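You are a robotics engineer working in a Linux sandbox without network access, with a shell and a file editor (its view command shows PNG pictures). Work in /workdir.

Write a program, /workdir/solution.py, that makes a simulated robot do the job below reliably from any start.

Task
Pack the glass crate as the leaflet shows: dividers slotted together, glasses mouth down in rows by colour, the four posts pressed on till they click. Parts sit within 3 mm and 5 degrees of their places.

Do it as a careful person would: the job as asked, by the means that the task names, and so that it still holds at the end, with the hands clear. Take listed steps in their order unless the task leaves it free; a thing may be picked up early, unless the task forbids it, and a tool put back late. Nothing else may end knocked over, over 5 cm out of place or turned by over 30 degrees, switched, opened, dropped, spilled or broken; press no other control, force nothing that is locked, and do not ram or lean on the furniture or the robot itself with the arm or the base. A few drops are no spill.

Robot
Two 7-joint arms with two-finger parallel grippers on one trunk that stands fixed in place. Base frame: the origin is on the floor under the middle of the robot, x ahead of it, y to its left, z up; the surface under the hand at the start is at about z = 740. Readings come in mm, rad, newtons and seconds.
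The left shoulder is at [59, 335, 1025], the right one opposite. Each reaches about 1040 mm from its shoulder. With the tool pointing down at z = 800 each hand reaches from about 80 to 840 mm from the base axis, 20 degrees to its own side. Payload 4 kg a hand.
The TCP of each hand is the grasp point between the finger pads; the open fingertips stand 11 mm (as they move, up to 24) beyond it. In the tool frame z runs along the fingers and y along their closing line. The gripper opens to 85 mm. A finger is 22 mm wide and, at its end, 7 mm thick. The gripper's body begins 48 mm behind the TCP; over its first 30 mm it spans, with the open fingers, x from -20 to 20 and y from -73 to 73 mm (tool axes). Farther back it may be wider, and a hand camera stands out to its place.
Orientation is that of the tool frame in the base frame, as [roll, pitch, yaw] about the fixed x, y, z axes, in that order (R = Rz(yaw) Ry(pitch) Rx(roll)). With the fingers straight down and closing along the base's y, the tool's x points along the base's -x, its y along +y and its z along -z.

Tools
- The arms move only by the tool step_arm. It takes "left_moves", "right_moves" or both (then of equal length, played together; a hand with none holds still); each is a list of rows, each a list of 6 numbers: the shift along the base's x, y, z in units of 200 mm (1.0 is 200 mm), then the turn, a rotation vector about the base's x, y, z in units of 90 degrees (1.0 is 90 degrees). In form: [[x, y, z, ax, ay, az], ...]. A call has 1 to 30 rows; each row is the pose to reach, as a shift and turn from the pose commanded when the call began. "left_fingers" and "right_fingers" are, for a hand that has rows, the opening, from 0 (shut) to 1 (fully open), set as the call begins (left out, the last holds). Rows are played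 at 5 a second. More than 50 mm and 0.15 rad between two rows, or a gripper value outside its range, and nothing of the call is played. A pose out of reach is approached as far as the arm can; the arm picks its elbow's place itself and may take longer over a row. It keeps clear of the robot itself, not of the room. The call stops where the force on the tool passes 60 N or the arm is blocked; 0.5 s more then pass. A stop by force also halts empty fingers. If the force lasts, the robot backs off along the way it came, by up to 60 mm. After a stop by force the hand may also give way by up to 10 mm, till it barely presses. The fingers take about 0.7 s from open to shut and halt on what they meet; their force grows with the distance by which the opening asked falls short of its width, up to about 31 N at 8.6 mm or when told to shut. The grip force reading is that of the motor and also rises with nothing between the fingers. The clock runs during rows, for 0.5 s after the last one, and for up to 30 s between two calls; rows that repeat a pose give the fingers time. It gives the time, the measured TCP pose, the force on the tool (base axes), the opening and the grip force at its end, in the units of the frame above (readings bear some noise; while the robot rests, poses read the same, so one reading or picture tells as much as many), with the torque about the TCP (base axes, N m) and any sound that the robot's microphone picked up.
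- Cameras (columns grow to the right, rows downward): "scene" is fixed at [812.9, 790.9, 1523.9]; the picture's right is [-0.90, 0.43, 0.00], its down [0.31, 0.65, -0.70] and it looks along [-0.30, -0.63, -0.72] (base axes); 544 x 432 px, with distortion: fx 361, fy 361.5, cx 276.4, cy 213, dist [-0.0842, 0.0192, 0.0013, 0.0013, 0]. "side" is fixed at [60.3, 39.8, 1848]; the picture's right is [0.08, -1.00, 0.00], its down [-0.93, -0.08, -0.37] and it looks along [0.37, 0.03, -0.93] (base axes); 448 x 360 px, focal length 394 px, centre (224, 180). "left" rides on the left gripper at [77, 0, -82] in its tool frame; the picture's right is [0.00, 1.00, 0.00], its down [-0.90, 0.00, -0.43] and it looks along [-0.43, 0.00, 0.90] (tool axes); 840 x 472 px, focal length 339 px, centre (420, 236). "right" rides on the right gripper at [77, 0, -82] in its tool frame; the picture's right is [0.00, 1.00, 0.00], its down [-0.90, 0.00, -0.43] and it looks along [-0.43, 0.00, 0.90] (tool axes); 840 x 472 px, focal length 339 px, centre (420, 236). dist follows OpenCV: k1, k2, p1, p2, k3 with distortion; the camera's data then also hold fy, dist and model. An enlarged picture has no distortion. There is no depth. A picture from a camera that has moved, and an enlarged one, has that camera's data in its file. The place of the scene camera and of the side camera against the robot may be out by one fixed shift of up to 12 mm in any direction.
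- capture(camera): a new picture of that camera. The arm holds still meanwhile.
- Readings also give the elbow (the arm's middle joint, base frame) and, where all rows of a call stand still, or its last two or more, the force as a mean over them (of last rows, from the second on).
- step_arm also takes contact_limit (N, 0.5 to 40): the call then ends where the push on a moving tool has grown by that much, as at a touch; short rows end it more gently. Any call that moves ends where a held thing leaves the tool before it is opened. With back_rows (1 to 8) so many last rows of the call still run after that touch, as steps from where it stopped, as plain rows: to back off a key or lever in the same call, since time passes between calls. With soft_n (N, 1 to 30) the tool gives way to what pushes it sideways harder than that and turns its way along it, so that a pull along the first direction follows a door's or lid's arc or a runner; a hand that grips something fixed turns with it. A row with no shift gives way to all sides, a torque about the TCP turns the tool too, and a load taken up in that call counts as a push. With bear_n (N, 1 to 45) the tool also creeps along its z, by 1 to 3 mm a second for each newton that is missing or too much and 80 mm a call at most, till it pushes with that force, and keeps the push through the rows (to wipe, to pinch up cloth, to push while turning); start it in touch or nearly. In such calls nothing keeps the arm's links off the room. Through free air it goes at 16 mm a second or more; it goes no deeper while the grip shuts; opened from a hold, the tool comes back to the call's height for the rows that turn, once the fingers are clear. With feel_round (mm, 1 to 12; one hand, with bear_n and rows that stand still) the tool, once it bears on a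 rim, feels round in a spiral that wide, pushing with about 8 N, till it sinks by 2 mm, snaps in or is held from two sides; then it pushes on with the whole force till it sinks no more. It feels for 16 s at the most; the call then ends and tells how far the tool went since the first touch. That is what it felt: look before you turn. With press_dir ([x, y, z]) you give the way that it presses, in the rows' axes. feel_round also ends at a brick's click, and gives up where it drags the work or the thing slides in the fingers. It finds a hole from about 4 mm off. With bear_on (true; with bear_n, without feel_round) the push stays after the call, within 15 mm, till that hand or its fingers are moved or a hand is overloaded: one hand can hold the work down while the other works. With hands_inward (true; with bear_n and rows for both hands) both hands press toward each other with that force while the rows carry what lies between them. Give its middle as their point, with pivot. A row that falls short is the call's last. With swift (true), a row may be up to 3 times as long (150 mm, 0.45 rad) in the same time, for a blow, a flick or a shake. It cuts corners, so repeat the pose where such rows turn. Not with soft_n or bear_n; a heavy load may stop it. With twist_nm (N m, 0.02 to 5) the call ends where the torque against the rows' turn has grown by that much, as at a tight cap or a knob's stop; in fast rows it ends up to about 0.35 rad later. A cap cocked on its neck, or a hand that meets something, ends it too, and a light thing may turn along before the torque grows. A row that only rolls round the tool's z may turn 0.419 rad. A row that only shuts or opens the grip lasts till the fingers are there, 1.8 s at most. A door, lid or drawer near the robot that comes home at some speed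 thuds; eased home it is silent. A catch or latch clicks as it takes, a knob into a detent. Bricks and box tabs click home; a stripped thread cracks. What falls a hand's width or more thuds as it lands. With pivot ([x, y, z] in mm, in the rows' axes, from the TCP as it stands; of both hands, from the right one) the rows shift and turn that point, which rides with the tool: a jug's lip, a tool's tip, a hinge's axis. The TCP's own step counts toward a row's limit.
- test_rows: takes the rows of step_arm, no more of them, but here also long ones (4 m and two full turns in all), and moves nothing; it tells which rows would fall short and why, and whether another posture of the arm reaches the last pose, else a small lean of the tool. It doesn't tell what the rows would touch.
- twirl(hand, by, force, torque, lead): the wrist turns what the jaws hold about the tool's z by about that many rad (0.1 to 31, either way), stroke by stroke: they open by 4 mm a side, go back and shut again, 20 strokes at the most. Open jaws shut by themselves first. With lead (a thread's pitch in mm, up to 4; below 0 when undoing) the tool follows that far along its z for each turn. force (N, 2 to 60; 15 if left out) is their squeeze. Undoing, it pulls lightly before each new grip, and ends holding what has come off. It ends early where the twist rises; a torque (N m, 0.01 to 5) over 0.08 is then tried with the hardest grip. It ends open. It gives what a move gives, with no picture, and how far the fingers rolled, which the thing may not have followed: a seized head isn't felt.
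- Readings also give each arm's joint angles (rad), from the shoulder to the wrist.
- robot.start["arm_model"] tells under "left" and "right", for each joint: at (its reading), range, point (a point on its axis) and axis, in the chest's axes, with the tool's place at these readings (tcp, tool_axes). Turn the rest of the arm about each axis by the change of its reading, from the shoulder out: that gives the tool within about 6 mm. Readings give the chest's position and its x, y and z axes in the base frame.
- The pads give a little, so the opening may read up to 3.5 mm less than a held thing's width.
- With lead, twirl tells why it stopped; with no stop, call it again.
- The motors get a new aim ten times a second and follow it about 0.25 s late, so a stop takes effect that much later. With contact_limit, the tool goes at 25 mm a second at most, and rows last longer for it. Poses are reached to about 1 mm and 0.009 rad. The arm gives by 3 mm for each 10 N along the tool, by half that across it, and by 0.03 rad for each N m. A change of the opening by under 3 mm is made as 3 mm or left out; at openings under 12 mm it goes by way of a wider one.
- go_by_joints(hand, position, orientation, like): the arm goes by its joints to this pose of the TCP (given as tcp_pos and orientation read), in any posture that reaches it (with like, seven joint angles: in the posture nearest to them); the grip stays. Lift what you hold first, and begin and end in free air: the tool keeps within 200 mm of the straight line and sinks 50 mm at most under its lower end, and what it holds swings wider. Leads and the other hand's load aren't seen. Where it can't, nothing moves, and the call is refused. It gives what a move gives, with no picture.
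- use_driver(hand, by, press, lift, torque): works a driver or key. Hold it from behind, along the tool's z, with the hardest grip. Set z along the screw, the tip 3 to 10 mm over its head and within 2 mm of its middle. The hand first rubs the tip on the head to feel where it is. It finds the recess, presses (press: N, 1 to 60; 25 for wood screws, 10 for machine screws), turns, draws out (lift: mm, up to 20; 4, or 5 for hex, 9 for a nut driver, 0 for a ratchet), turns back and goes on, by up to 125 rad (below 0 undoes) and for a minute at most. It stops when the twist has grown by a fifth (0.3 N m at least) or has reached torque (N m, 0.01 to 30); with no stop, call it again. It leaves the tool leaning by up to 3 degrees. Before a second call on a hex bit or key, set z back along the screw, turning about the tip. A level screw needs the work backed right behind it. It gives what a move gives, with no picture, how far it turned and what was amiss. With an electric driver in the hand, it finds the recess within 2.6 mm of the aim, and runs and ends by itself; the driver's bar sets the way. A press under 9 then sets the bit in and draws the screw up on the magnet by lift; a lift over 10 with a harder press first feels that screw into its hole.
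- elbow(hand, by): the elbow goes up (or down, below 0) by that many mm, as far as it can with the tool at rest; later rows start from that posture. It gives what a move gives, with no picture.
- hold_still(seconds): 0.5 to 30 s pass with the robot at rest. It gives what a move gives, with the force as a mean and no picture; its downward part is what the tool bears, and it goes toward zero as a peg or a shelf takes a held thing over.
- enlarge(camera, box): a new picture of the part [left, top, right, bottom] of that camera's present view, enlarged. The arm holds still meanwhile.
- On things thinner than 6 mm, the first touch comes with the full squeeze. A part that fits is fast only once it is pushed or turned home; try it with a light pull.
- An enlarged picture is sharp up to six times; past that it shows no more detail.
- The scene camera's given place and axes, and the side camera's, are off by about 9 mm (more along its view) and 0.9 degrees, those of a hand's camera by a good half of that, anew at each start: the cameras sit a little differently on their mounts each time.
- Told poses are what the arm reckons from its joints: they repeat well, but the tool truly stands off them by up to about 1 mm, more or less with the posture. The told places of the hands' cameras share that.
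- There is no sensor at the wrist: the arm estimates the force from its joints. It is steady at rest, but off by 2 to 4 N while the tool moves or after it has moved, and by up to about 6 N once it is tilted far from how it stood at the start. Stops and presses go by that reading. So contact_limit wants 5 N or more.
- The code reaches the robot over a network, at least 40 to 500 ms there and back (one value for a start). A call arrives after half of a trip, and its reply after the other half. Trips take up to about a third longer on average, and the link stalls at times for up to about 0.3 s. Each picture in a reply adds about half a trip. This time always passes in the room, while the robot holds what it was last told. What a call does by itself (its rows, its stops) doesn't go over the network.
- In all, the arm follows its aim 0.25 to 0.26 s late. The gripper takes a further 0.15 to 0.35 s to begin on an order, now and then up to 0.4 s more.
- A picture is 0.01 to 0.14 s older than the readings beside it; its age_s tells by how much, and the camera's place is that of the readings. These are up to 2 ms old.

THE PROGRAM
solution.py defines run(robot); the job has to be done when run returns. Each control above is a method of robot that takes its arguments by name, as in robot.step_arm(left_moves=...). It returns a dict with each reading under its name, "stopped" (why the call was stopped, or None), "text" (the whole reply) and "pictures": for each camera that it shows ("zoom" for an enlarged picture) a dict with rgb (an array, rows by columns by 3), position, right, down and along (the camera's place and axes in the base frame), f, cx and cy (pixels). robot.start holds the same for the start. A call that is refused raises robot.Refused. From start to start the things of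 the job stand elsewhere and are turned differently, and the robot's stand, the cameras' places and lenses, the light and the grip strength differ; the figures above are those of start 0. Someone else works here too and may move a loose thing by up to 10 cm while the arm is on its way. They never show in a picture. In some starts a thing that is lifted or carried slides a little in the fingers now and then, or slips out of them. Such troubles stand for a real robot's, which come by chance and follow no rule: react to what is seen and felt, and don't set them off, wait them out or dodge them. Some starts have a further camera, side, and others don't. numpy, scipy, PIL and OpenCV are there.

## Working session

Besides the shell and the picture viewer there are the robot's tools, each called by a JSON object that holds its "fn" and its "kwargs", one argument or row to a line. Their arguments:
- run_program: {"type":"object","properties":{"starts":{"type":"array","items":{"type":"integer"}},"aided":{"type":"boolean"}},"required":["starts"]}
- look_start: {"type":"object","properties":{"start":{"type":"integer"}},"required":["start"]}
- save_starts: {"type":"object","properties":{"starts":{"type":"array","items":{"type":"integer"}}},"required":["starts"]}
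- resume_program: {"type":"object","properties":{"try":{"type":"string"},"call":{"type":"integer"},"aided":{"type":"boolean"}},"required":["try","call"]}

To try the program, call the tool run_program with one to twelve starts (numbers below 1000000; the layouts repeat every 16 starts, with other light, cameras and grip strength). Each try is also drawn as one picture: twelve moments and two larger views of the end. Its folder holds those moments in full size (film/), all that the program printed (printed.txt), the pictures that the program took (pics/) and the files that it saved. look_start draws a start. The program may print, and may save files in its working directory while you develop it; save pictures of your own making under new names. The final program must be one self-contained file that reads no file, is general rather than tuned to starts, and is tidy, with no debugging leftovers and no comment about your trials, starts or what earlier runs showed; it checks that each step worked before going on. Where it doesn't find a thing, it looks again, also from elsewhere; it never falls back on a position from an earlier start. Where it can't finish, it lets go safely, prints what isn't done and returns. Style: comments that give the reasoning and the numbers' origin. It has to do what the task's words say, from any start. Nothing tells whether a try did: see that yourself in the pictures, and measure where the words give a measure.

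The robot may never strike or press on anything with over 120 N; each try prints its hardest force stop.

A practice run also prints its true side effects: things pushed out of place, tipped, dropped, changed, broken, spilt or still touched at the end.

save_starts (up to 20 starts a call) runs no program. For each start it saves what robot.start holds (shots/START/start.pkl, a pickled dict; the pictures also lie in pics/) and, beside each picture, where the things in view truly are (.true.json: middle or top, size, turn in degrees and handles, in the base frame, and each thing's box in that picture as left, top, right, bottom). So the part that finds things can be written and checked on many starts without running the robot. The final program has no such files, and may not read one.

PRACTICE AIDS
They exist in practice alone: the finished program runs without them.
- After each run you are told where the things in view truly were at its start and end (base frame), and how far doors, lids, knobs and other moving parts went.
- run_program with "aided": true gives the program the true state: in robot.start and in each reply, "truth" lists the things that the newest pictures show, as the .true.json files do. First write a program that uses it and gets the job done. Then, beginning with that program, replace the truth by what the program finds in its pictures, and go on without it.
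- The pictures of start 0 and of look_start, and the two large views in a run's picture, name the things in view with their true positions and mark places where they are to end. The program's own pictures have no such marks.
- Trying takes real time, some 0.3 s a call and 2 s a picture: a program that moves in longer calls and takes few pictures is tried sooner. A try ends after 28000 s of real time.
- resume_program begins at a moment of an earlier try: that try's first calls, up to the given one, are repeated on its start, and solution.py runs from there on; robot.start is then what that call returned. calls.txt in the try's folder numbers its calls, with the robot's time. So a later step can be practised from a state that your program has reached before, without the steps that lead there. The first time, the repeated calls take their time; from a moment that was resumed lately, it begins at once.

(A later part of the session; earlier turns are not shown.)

View /workdir/tmp/m0.png

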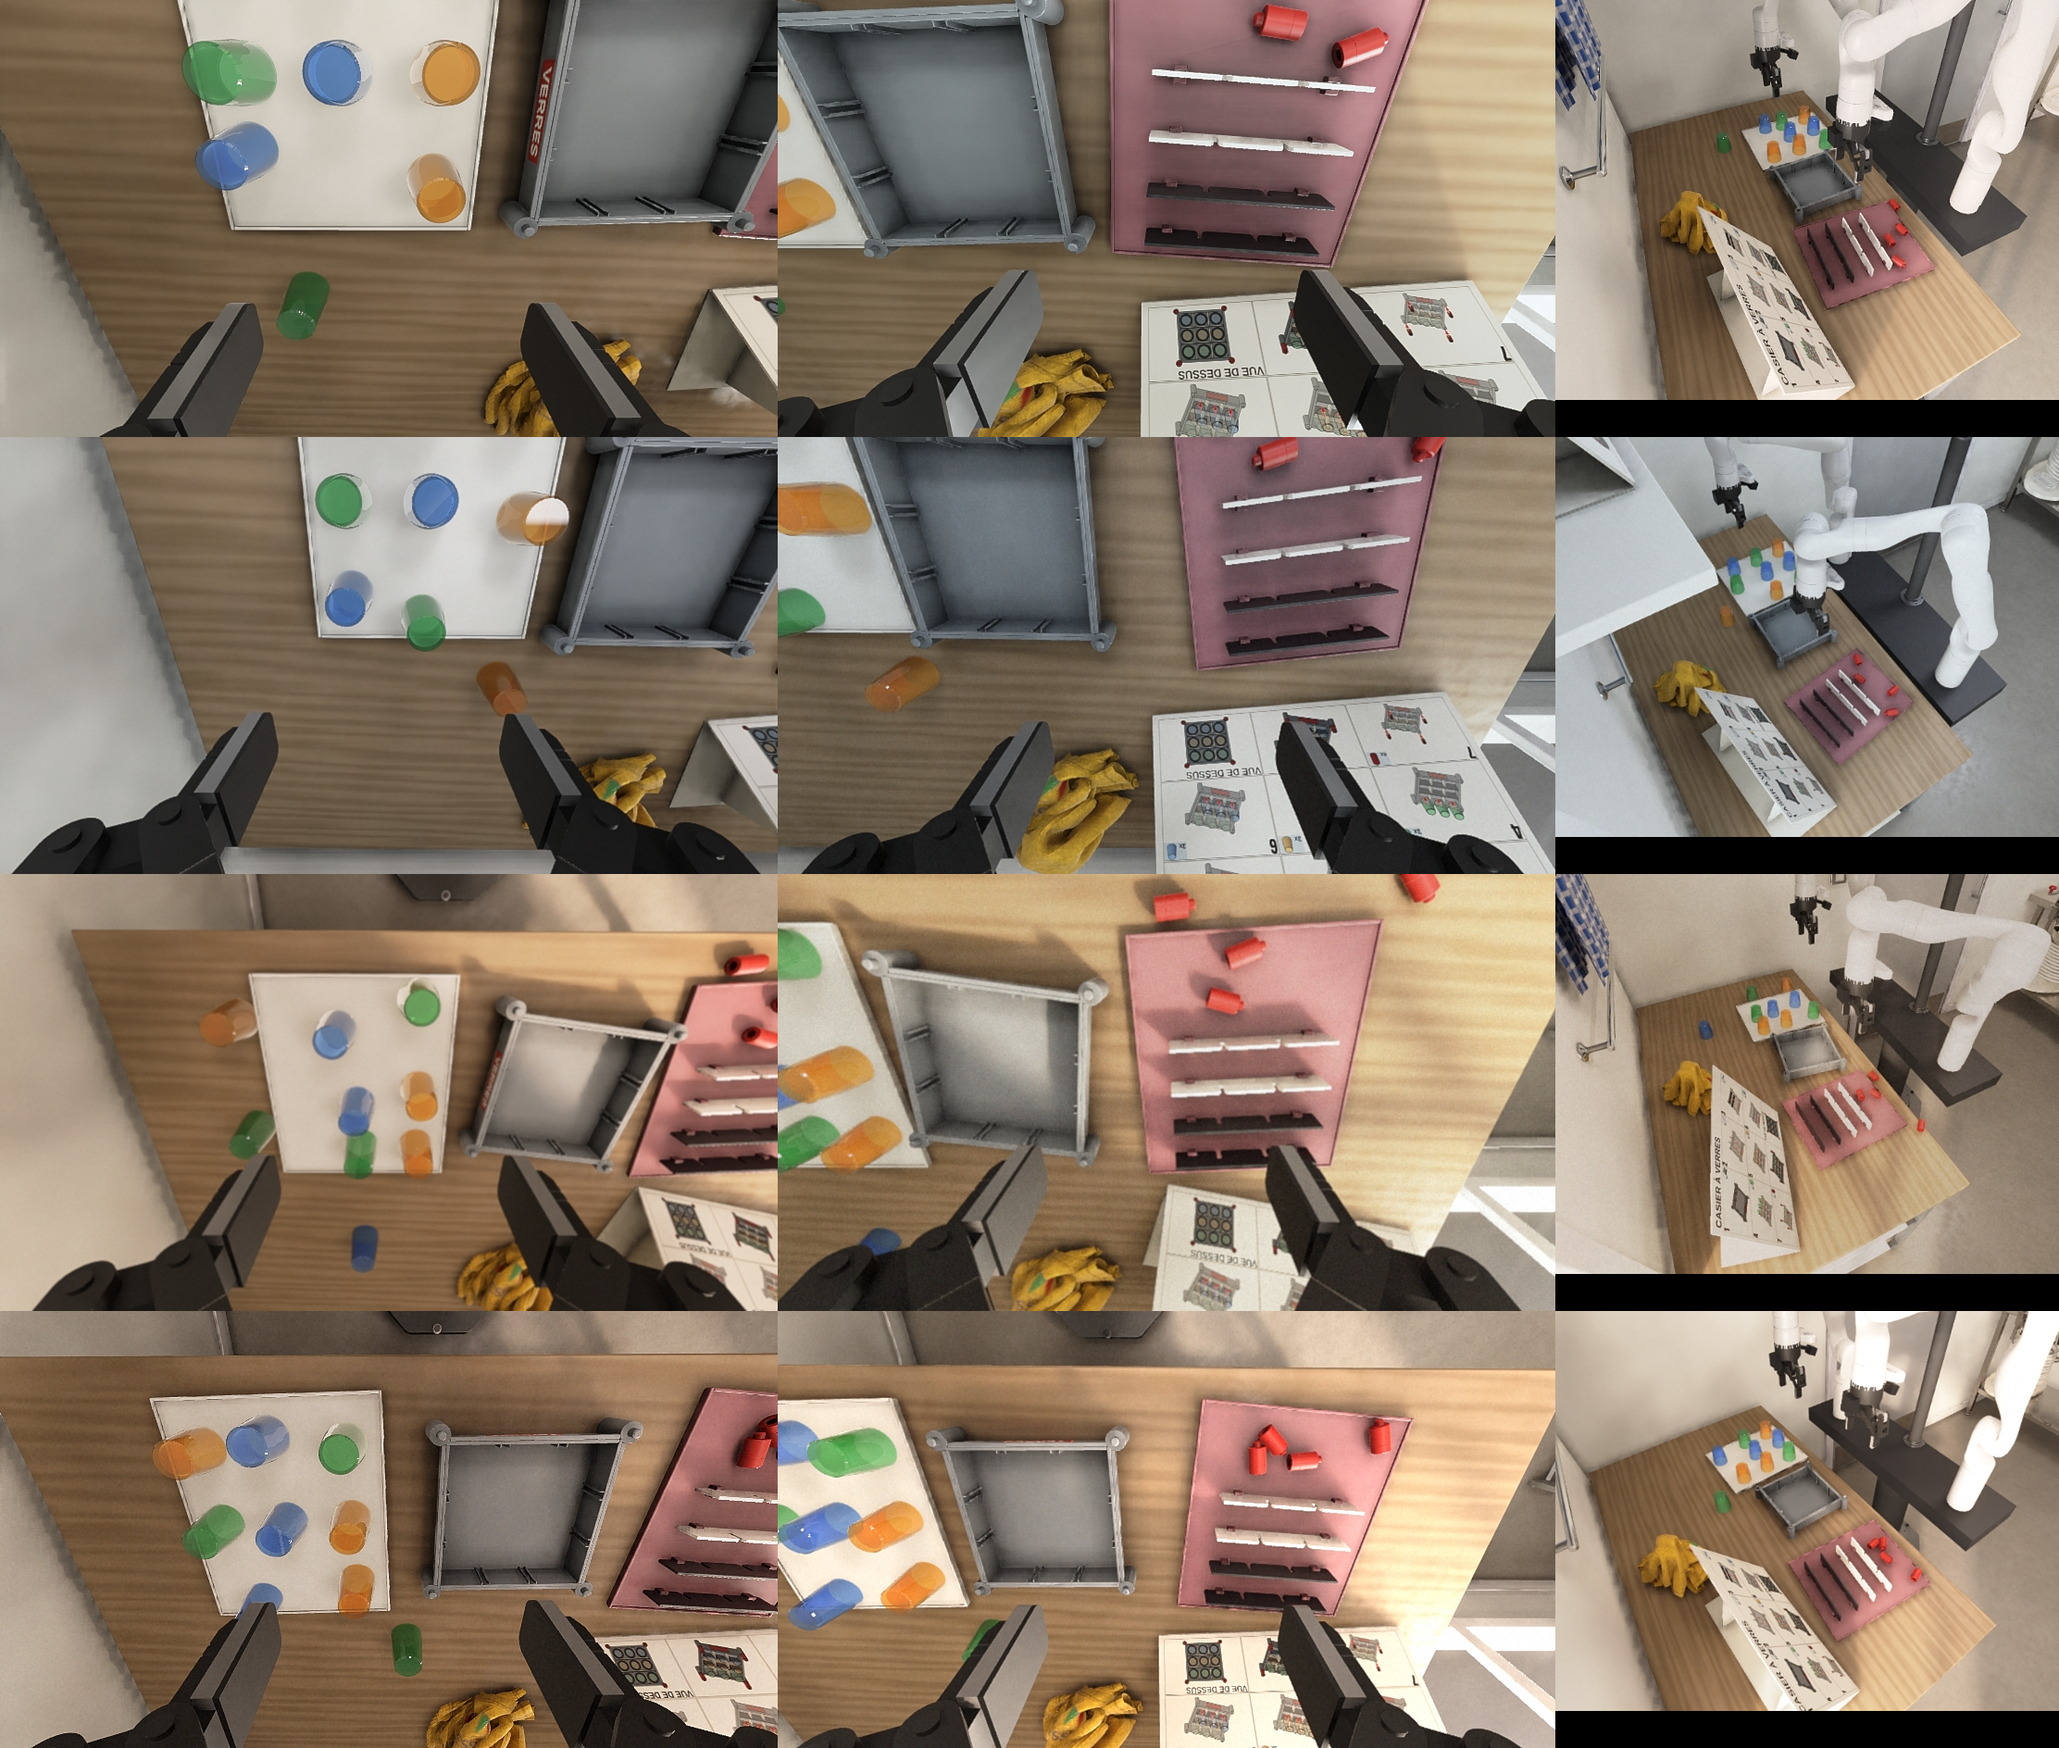

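View /workdir/tmp/m1.png

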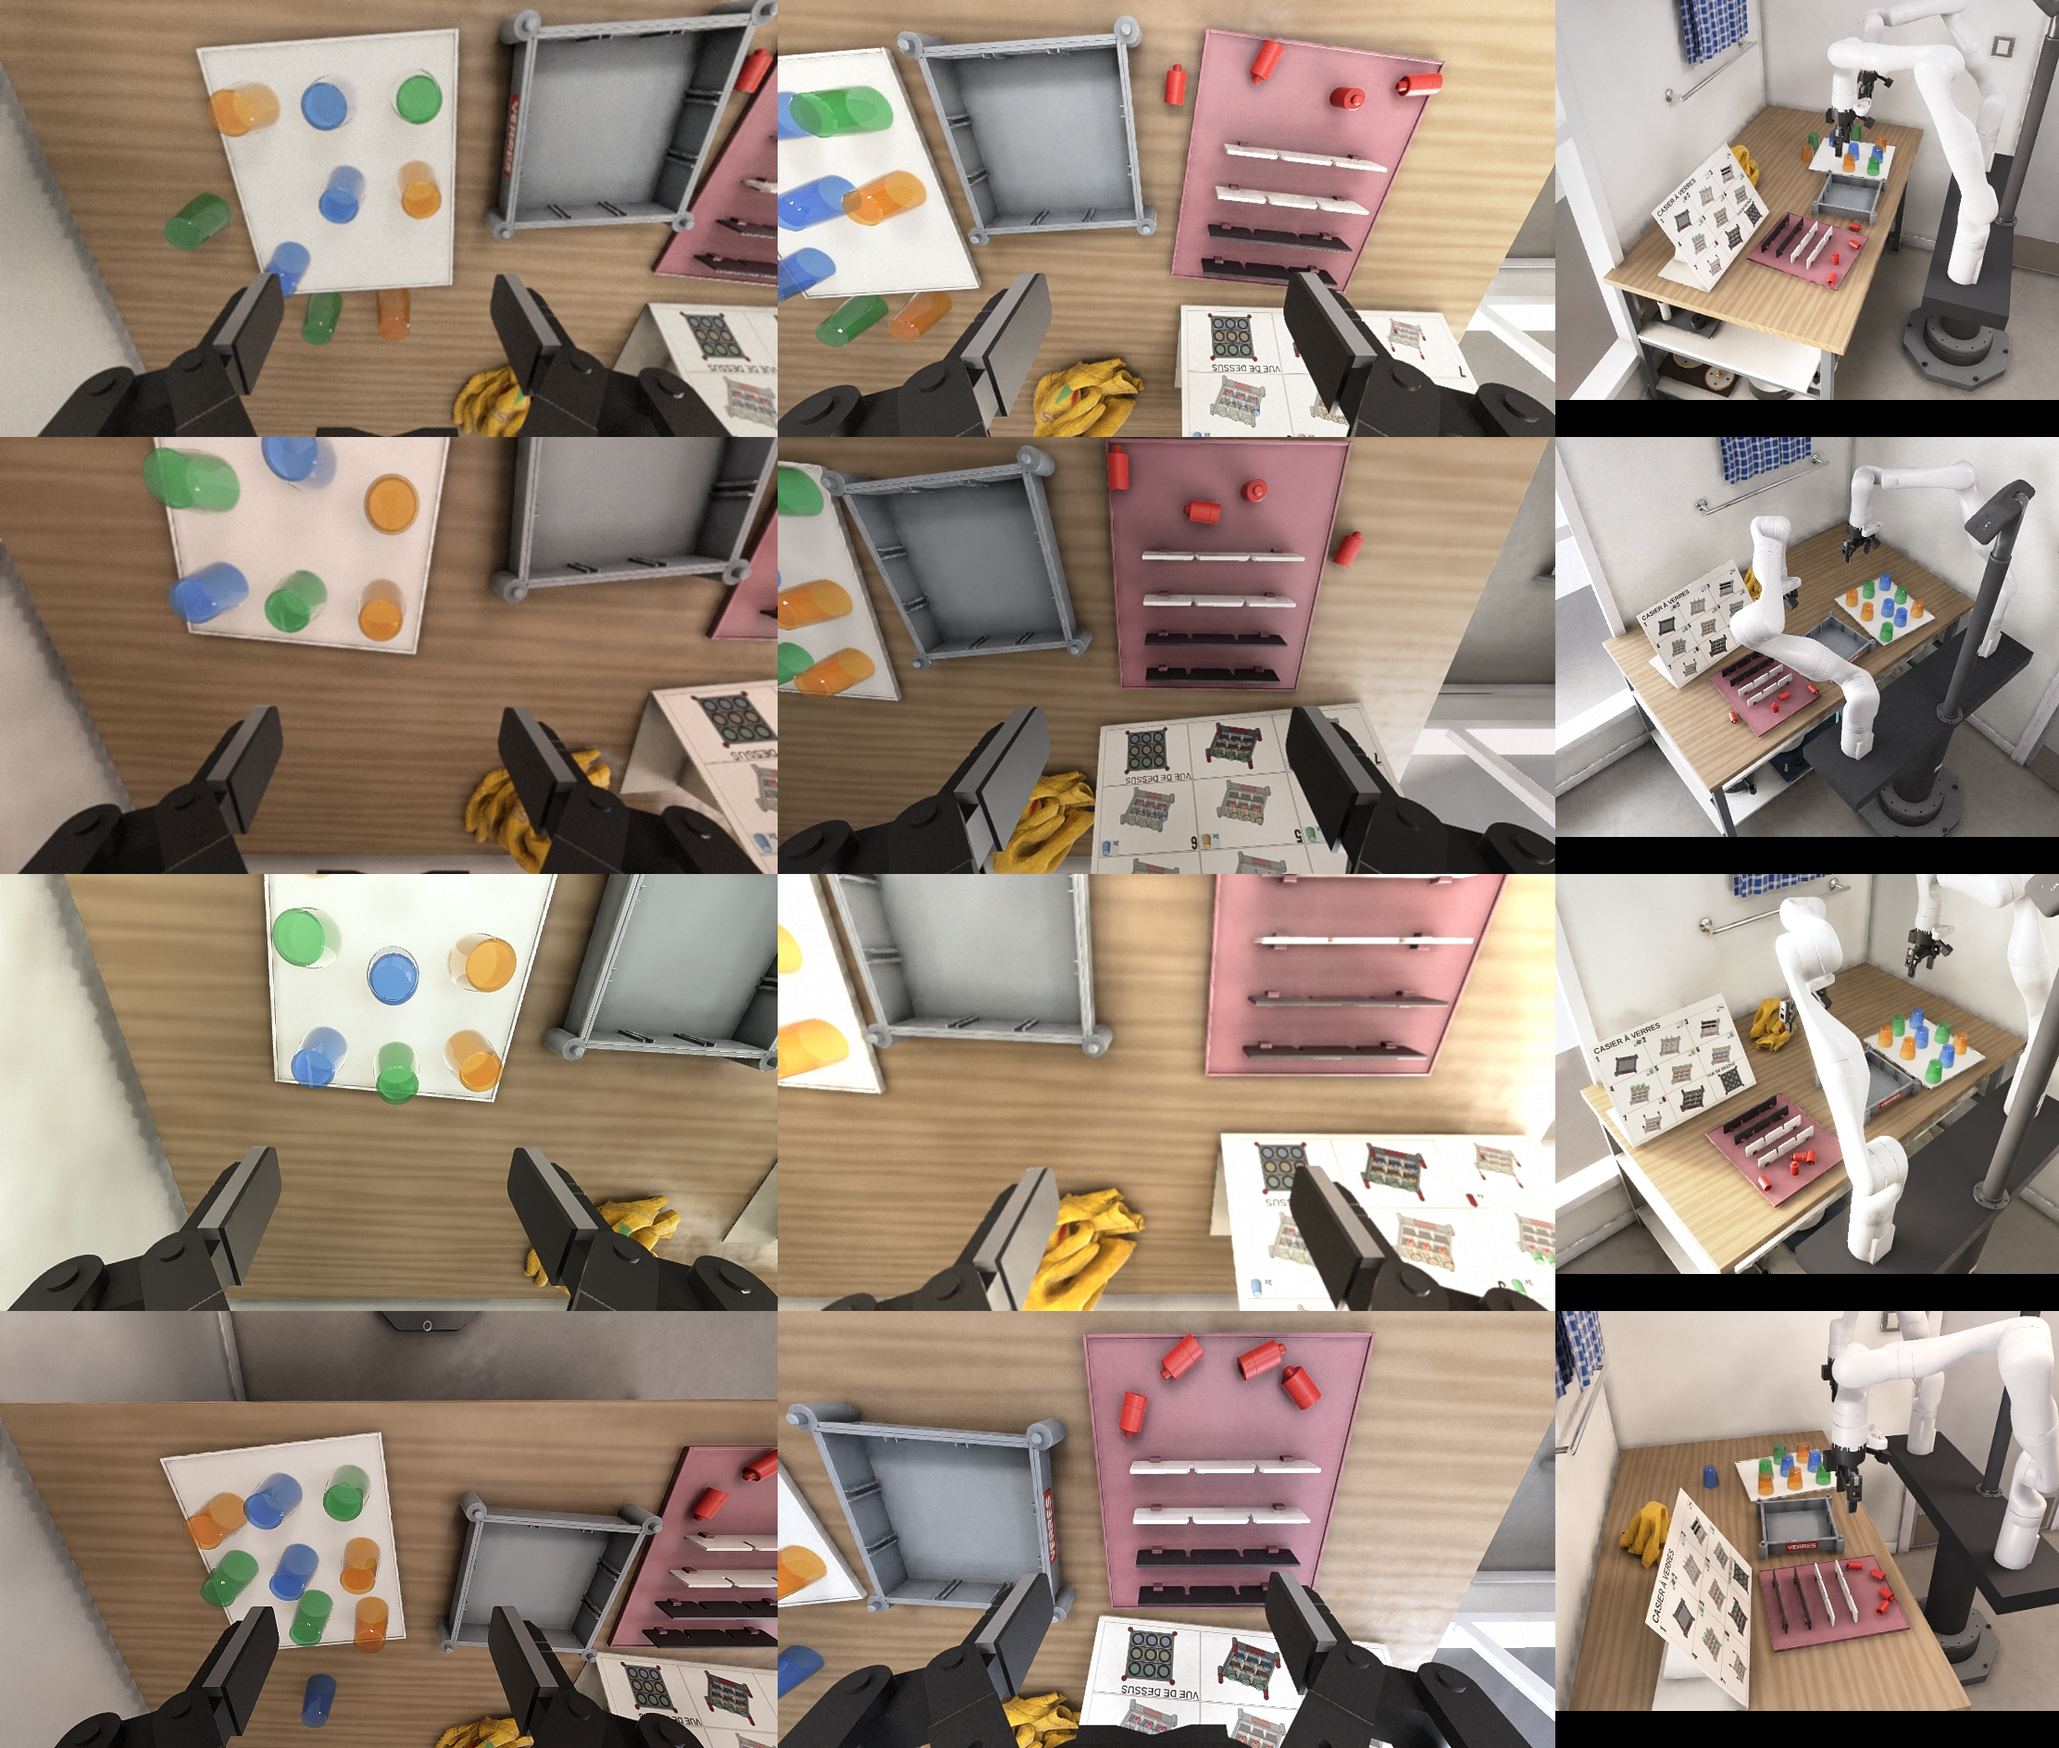

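View /workdir/tmp/m2.png

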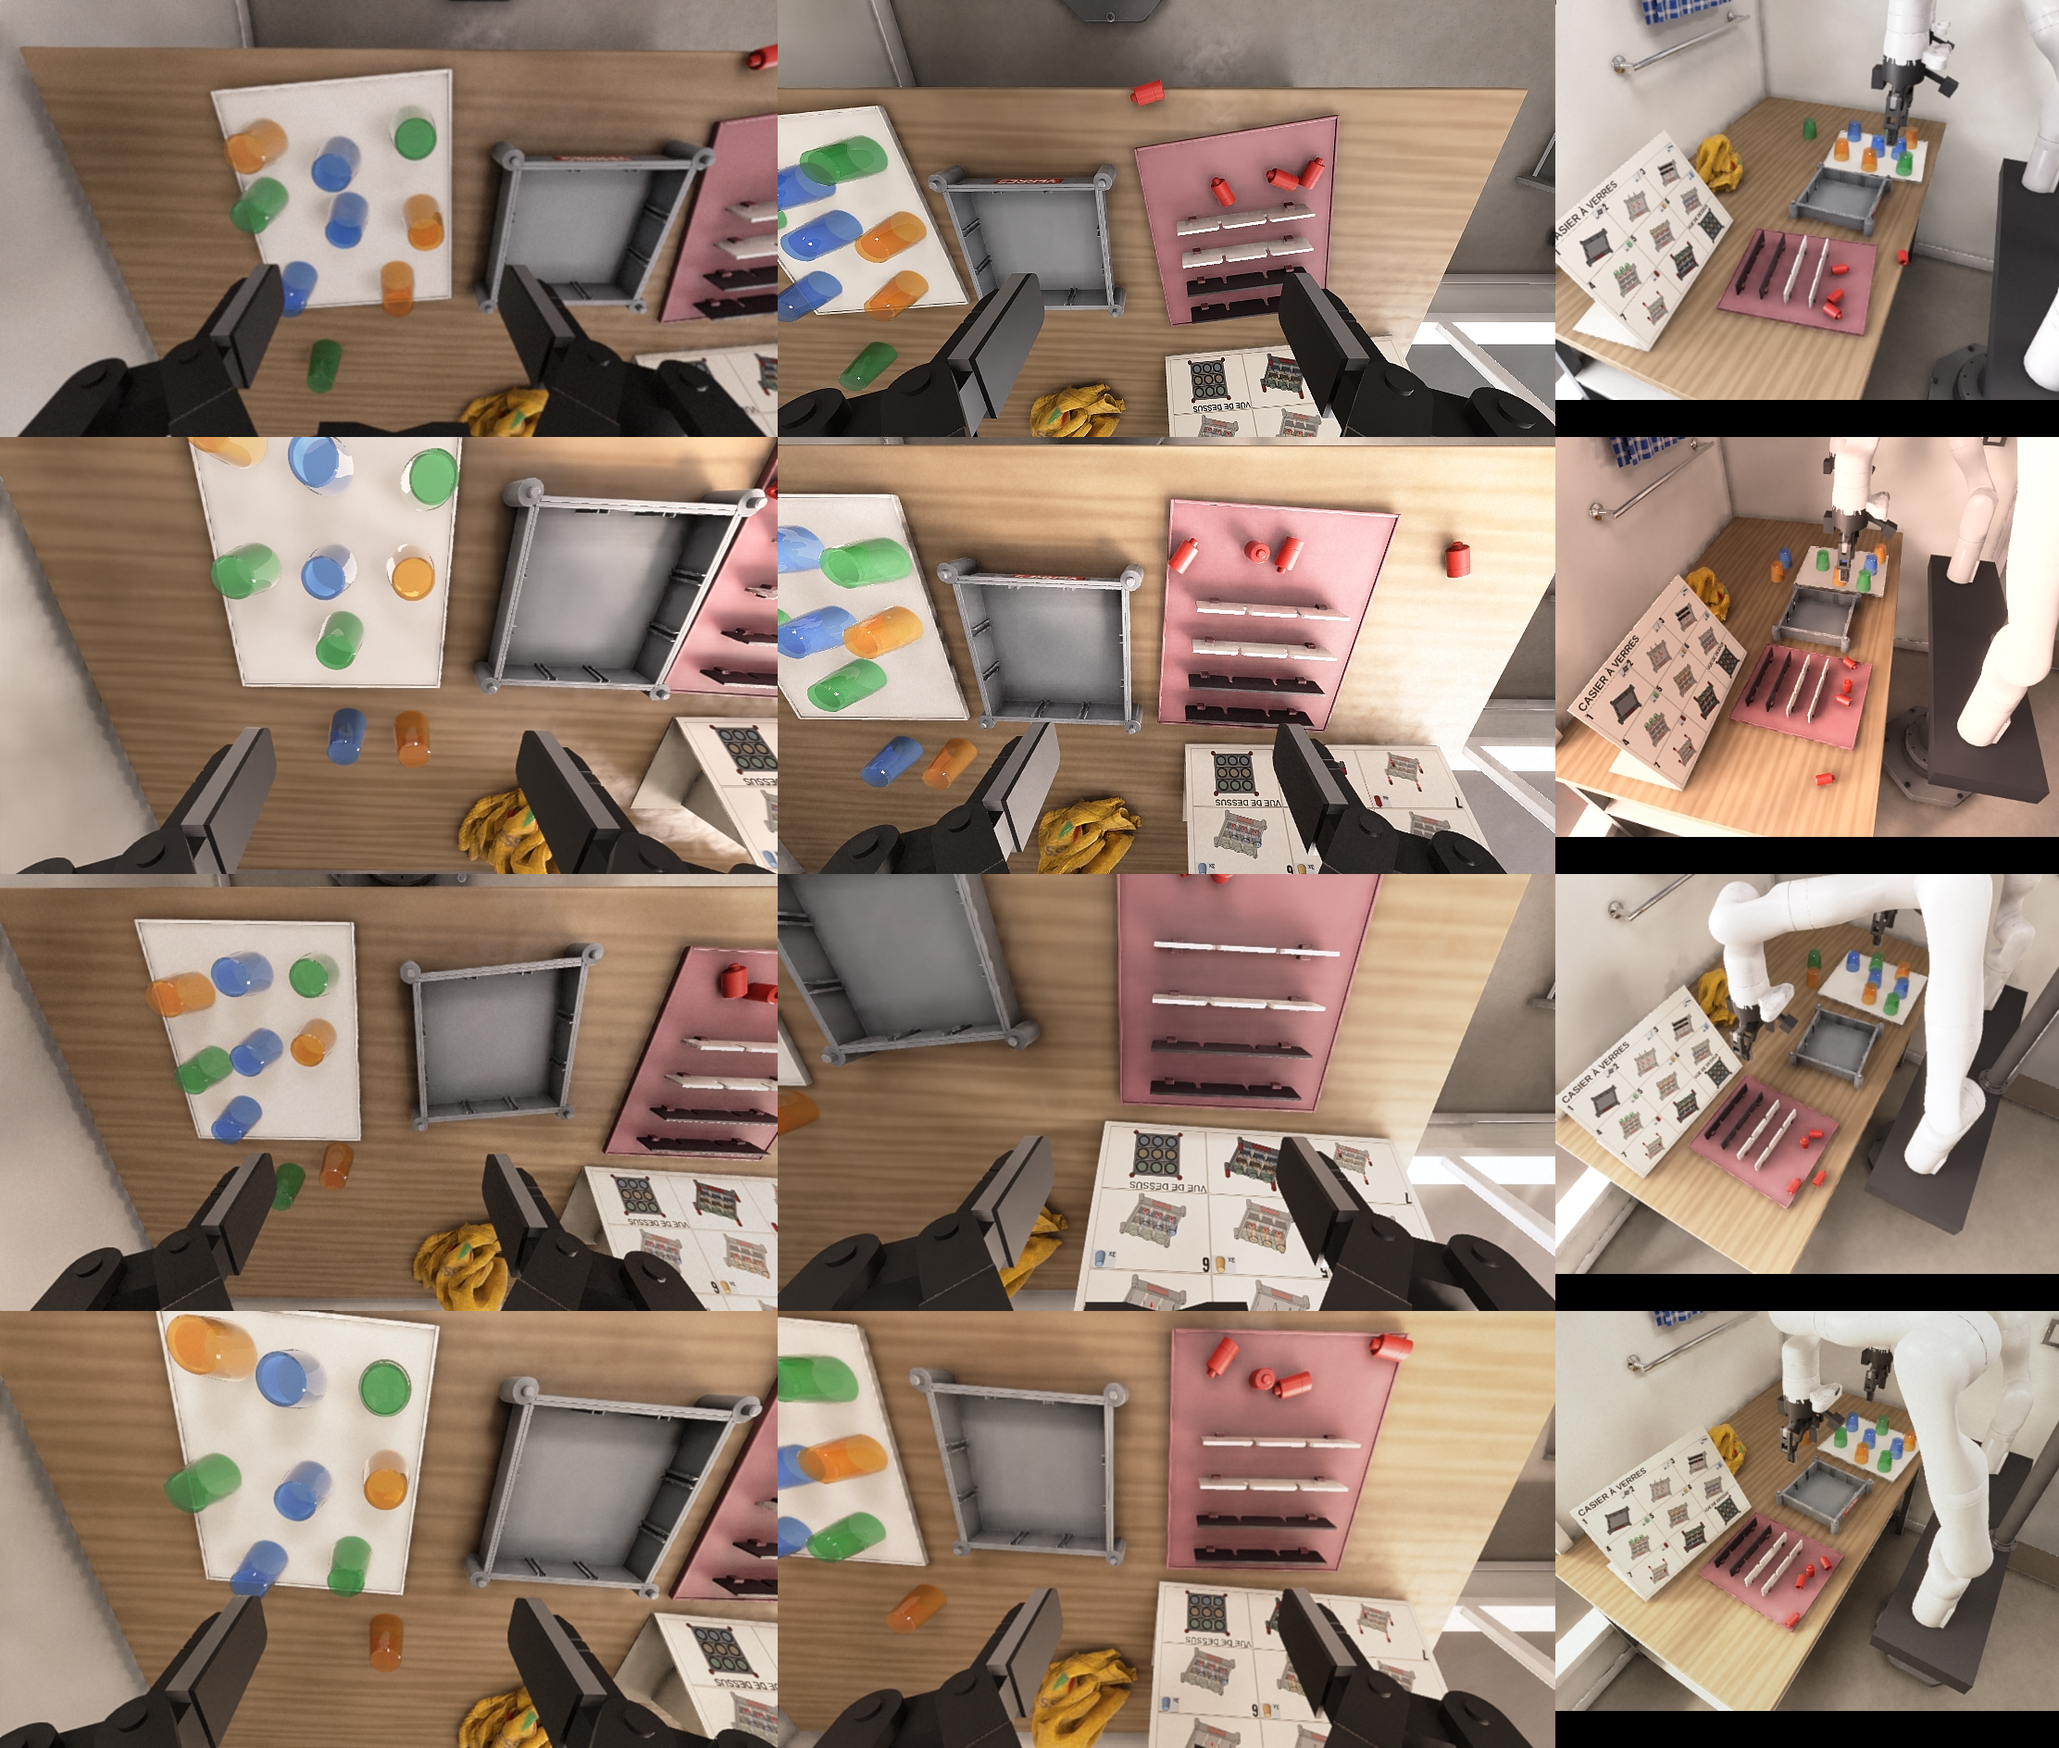

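View /workdir/tmp/m3.png

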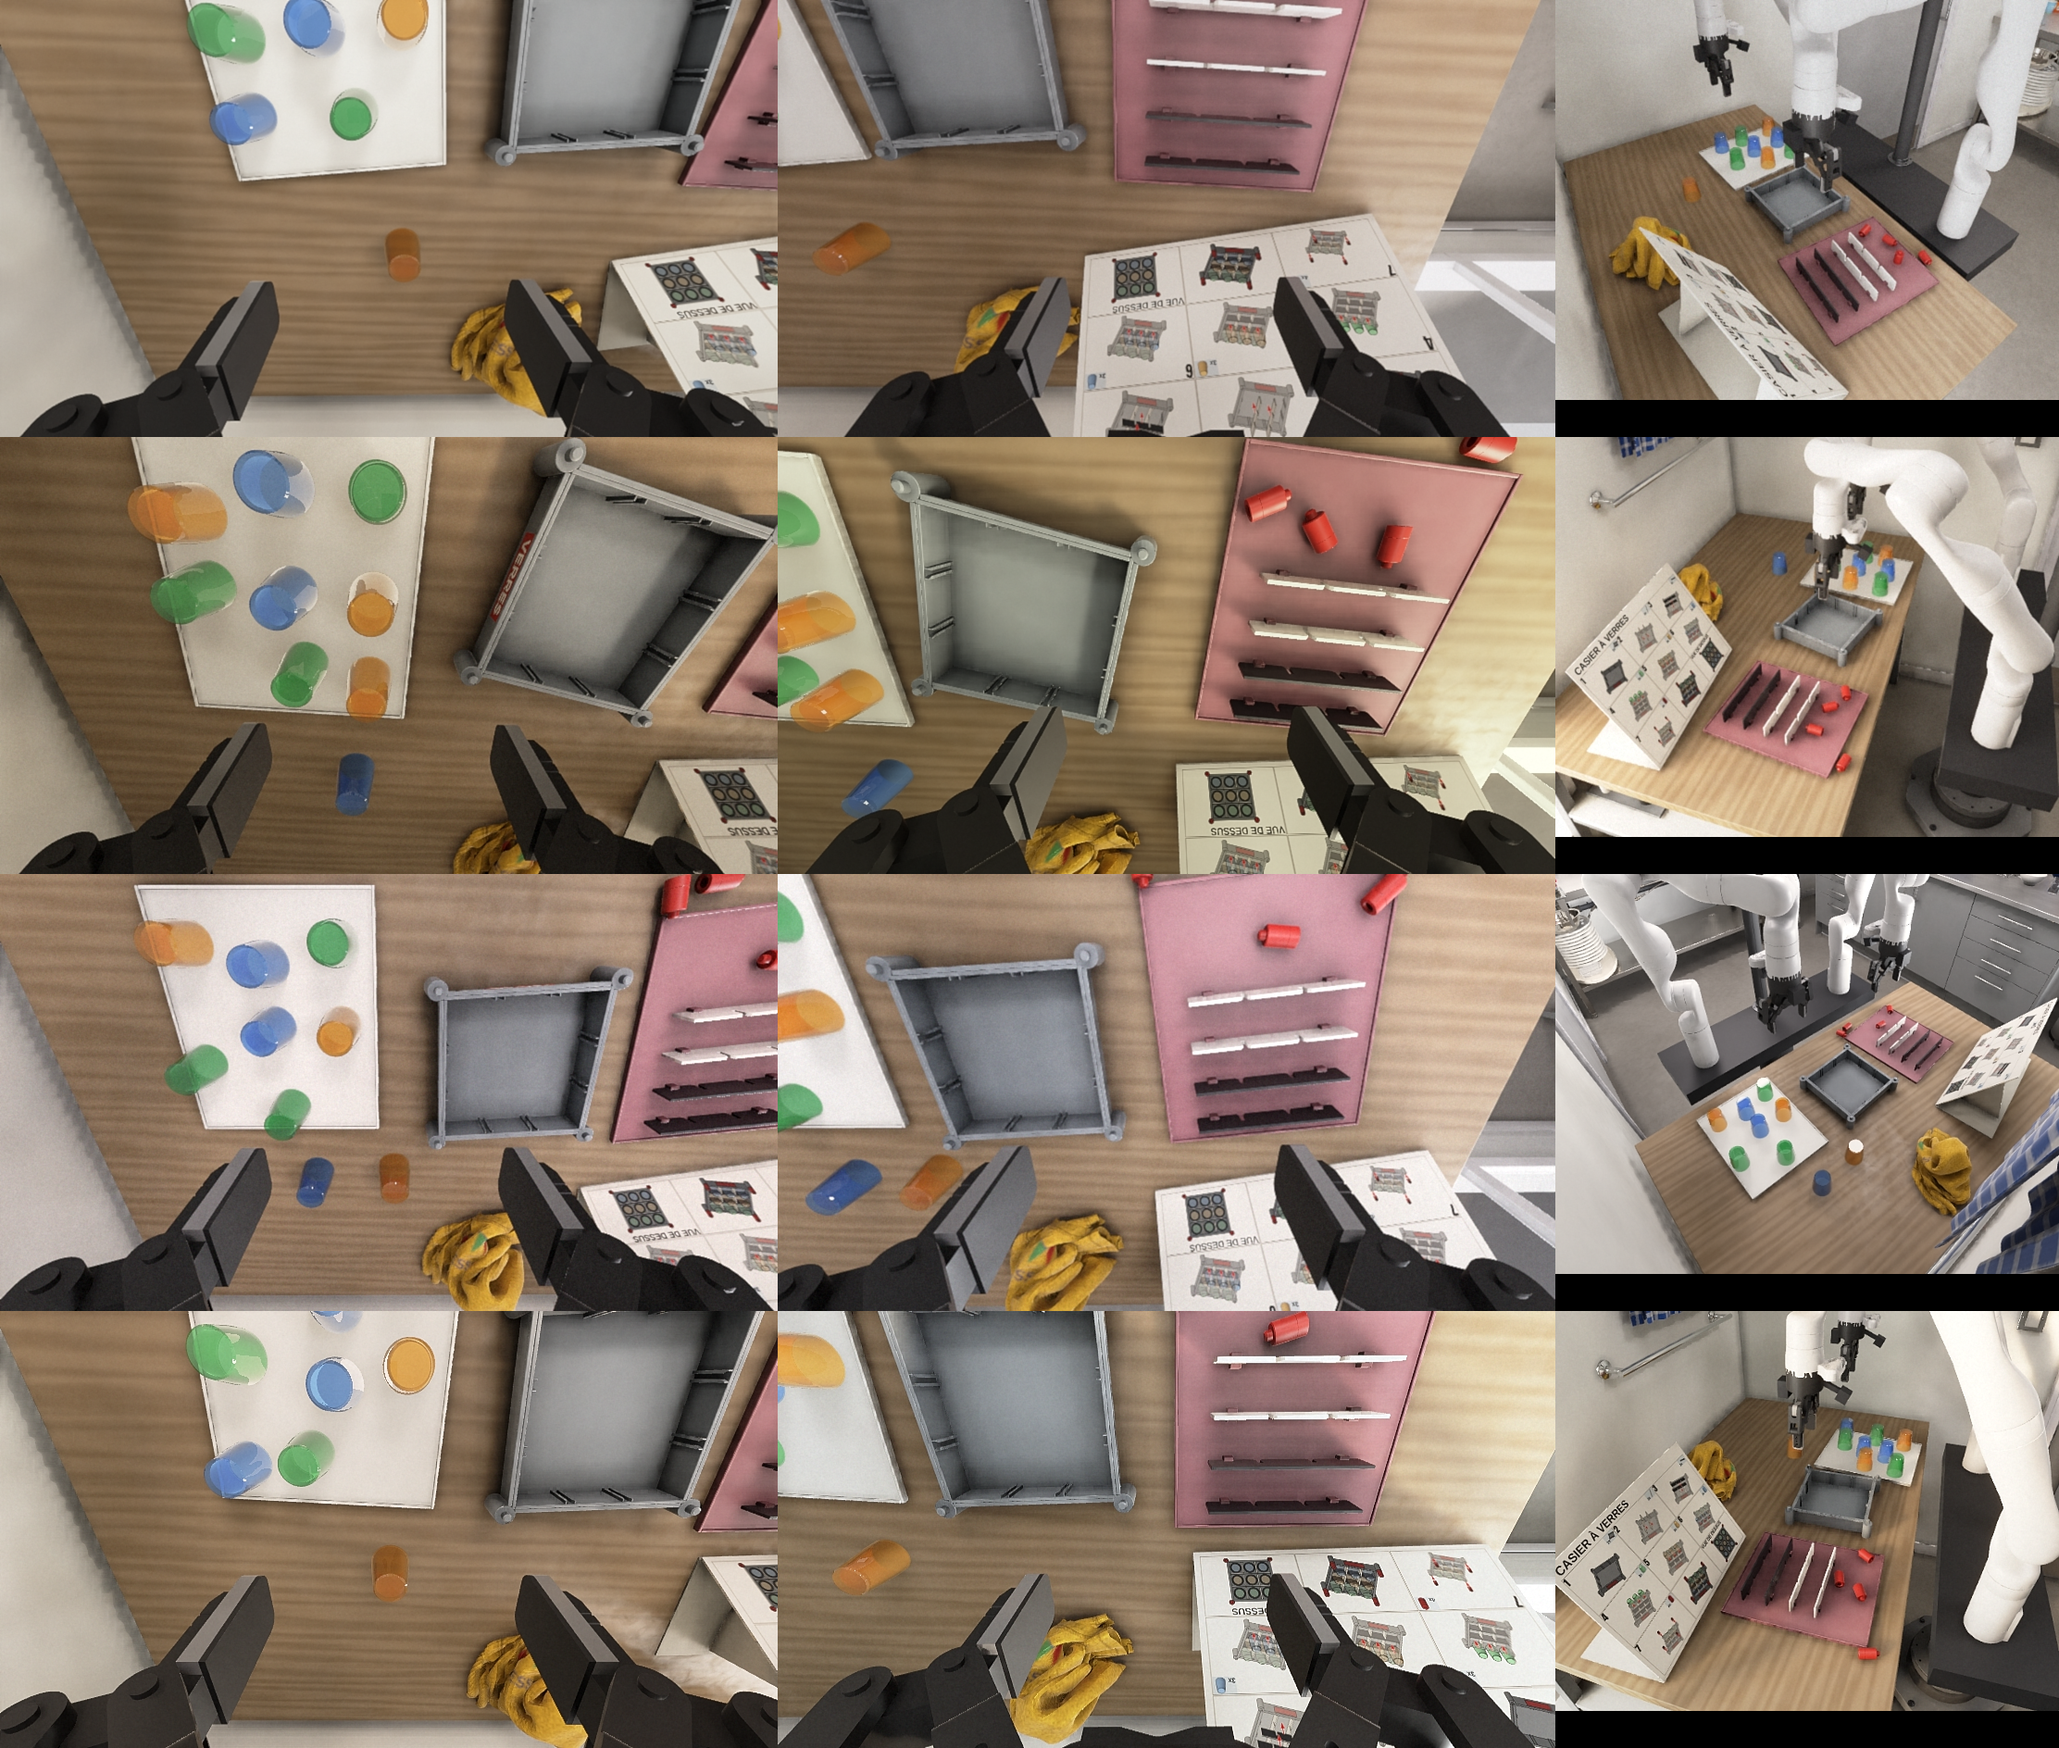

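```bash
mkdir -p /workdir/dev; cd /workdir; cat > dev/base0.py <<'E'
import numpy as np, cv2, pickle, time
from scipy.spatial.transform import Rotation as Rot

DOWN = np.diag([-1.0, 1.0, -1.0])
def rz(a): return Rot.from_euler('z', a, degrees=True).as_matrix()
def ry(a): return Rot.from_euler('y', a, degrees=True).as_matrix()
def rx(a): return Rot.from_euler('x', a, degrees=True).as_matrix()

class Arms:
    def __init__(self, robot):
        self.r = robot
        self.last = robot.start
        self.cmd = {h: self.pose(h) for h in ('left', 'right')}
        self.n = 0
    def pose(self, h):
        return (np.array(self.last[h + '_tcp_pos'], float),
                Rot.from_euler('xyz', self.last[h + '_orientation']).as_matrix())
    def rows(self, h, p, R, step=45.0, turn=0.14):
        p0, R0 = self.cmd[h]
        d = np.asarray(p, float) - p0
        v = Rot.from_matrix(R @ R0.T).as_rotvec()
        n = int(max(1, np.ceil(np.linalg.norm(d) / step), np.ceil(np.linalg.norm(v) / turn)))
        return [list(d * k / n / 200) + list(v * k / n / (np.pi / 2)) for k in range(1, n + 1)]
    def move(self, h, p, R=None, fingers=None, step=45.0, hold=0, **kw):
        if R is None: R = self.cmd[h][1]
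        while True:
            rows = self.rows(h, p, R, step)
            part = rows[:30 - hold]
            done = len(part) == len(rows)
            a = {h + '_moves': part + [part[-1]] * hold}
            if fingers is not None: a[h + '_fingers'] = fingers
            self.last = self.r.step_arm(**a, **kw)
            if self.last['stopped']:
                print('STOP', self.last['stopped'])
                self.cmd[h] = self.pose(h)
                return self.last
            p0, R0 = self.cmd[h]
            e = np.array(part[-1])
            self.cmd[h] = (p0 + e[:3] * 200, Rot.from_rotvec(e[3:] * np.pi / 2).as_matrix() @ R0)
            if done: return self.last
    def save(self, name, rep):
        with open(name + '.pkl', 'wb') as f: pickle.dump(dict(rep), f)
def truth(rep, name):
    return [t for t in rep['truth'] if t['name'] == name]
E
cat > dev/exp1.py <<'E'
def run(robot):
    A = Arms(robot)
    print([ (t['name'],t['centre']) for t in robot.start['truth']])
    t=time.time()
    r = A.move('left', [560, 380, 1060], ry(-35) @ DOWN)
    print(r['text']); print(list(r.keys()), list(r['pictures']), time.time()-t)
    r = robot.capture(camera='left'); print(r['text']); print(list(r.keys()), time.time()-t)
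    print(r.get('truth'))
    r = robot.enlarge(camera='left', box=[210, 0, 630, 340]); print(r['text']); print({k:(v.shape if k=='rgb' else v) for k,v in r['pictures']['zoom'].items()})
    r = A.move('left', [480, 340, 900], DOWN)
    print(r['text'])
    r = robot.enlarge(camera='left', box=[210, 0, 630, 236])
    r = A.move('left', [470, 57, 900], DOWN)
    r = robot.enlarge(camera='left', box=[210, 0, 630, 236])
    r = A.move('right', [440, -225, 900], DOWN)
    r = robot.enlarge(camera='right', box=[210, 0, 630, 236])
    print(r['text'])
E
cat dev/base0.py dev/exp1.py > solution.py
```

```text
(no output)
```

{"fn": "run_program", "kwargs": {
  "starts": [0],
  "aided": true
}}

```text
start 0: the program ran to its end; ended at 11 s after 9 calls; force stops 0; side effects: none; picture: runs/002_start0/film.png
truly, at the start (base frame, mm): glass crate middle [470.0, 57.0, 768.0], turned 2.0 degrees; white divider middle [473.0, 340.0, 766.0], turned -94.0 degrees; black divider middle [583.0, 332.0, 766.0], turned -94.0 degrees; white divider middle [418.0, 344.0, 766.0], turned -94.0 degrees; black divider middle [528.0, 336.0, 766.0], turned -94.0 degrees; green glass middle [337.0, -124.0, 781.0], turned -113.0 degrees; green glass middle [440.0, -313.0, 781.0], turned -90.0 degrees; green glass middle [690.0, -284.0, 773.0], turned -149.0 degrees; orange glass middle [340.0, -313.0, 781.0], turned -90.0 degrees; orange glass middle [440.0, -137.0, 781.0], turned -90.0 degrees; orange glass middle [540.0, -137.0, 781.0], turned -90.0 degrees; blue glass middle [340.0, -225.0, 781.0], turned -90.0 degrees; blue glass middle [440.0, -225.0, 781.0], turned -90.0 degrees; blue glass middle [509.0, -321.0, 781.0], turned -94.0 degrees; stacking post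 middle [392.0, 432.0, 759.0], turned 108.0 degrees; stacking post middle [374.0, 356.0, 759.0], turned -83.0 degrees
truly, at the end (base frame, mm): glass crate middle [470.0, 57.0, 768.0], turned 2.0 degrees; white divider middle [473.0, 340.0, 766.0], turned -94.0 degrees; black divider middle [583.0, 332.0, 766.0], turned -94.0 degrees; white divider middle [418.0, 344.0, 766.0], turned -94.0 degrees; black divider middle [528.0, 336.0, 766.0], turned -94.0 degrees; green glass middle [337.0, -124.0, 781.0], turned -113.0 degrees; green glass middle [440.0, -313.0, 781.0], turned -90.0 degrees; green glass middle [690.0, -284.0, 773.0], turned -149.0 degrees; orange glass middle [340.0, -313.0, 781.0], turned -90.0 degrees; orange glass middle [440.0, -137.0, 781.0], turned -90.0 degrees; orange glass middle [540.0, -137.0, 781.0], turned -90.0 degrees; blue glass middle [340.0, -225.0, 781.0], turned -90.0 degrees; blue glass middle [440.0, -225.0, 781.0], turned -90.0 degrees; blue glass middle [509.0, -321.0, 781.0], turned -94.0 degrees; stacking post middle [392.0, 432.0, 759.0], turned 108.0 degrees; stacking post middle [374.0, 356.0, 759.0], turned -83.0 degrees
0, 781.0], 'size': [54.0, 54.0, 66.0], 'yaw': -90.0, 'tilt': 0, 'foot_top_z': [748.0, 814.0]}, {'name': 'green glass', 'centre': [690.0, -284.0, 773.0], 'size': [54.0, 54.0, 66.0], 'yaw': -149.0, 'tilt': 0, 'foot_top_z': [740.0, 806.0]}, {'name': 'orange glass', 'centre': [340.0, -313.0, 781.0], 'size': [54.0, 54.0, 66.0], 'yaw': -90.0, 'tilt': 0, 'foot_top_z': [748.0, 814.0]}, {'name': 'orange glass', 'centre': [440.0, -137.0, 781.0], 'size': [54.0, 54.0, 66.0], 'yaw': -90.0, 'tilt': 0, 'foot_top_z': [748.0, 814.0]}, {'name': 'orange glass', 'centre': [540.0, -137.0, 781.0], 'size': [54.0, 54.0,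 66.0], 'yaw': -90.0, 'tilt': 0, 'foot_top_z': [748.0, 814.0]}, {'name': 'blue glass', 'centre': [340.0, -225.0, 781.0], 'size': [54.0, 54.0, 66.0], 'yaw': -90.0, 'tilt': 0, 'foot_top_z': [748.0, 814.0]}, {'name': 'blue glass', 'centre': [440.0, -225.0, 781.0], 'size': [54.0, 54.0, 66.0], 'yaw': -90.0, 'tilt': 0, 'foot_top_z': [748.0, 814.0]}, {'name': 'blue glass', 'centre': [509.0, -321.0, 781.0], 'size': [54.0, 54.0, 66.0], 'yaw': -94.0, 'tilt': 0, 'foot_top_z': [748.0, 814.0]}, {'name': 'stacking post', 'centre': [392.0, 432.0, 759.0], 'size': [22.0, 22.0, 41.0], 'yaw': 108.0, 'tilt': 90, 'foot_top_z': [748.0, 770.0]}, {'name': 'stacking post', 'centre': [374.0, 356.0, 759.0], 'size': [22.0, 22.0, 41.0], 'yaw': -83.0, 'tilt': 90, 'foot_top_z': [748.0, 770.0]}]
1.39 times; it has an f, cx and cy of its own
{'position': array([ 450.9,  379.8, 1081.8]), 'right': array([ 5.e-03,  1.e+00, -9.e-04]), 'down': array([ 0.4959, -0.0017,  0.8685]), 'along': array([ 0.8684, -0.0048, -0.4959]), 'f': 470.2, 'cx': 420.0, 'cy': 327.6, 'age_s': 0.033, 'rgb': (472, 840, 3)}
time_s: 5.0
left_tcp_pos: [479.5, 339.7, 899.7]
left_orientation: [3.14, 0.004, -3.138]
left_force: [-0.6, -0.1, -0.3]
left_wrist_torque: [0.04, -0.07, 0.11]
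left_width: 85.2
left_grip_force: 0.1
left_joint angles: [-0.593, 0.583, -0.846, 1.805, 0.518, 0.99, 2.672]
left_elbow: [244.9, 463.0, 1378.9]
right_tcp_pos: [512.1, -182.2, 999.9]
right_orientation: [3.141, 0.0, 3.141]
right_force: [0.6, -0.5, 1.2]
right_wrist_torque: [0.05, 0.11, -0.04]
right_width: 85.2
right_grip_force: 0.1
right_joint angles: [-0.183, 0.565, -0.833, 1.433, 0.421, 1.328, 2.468]
right_elbow: [275.9, -377.9, 1383.0]
left joints allow a turn about the tool's z of: [1.047, -6.283]
chest position: [0.1, 0.2, 1024.8]
chest axes: [[1.0, -0.0001, -0.0001], [0.0001, 1.0, 0.0], [0.0001, 0.0, 1.0]]
2.00 times; it has an f, cx and cy of its own
```

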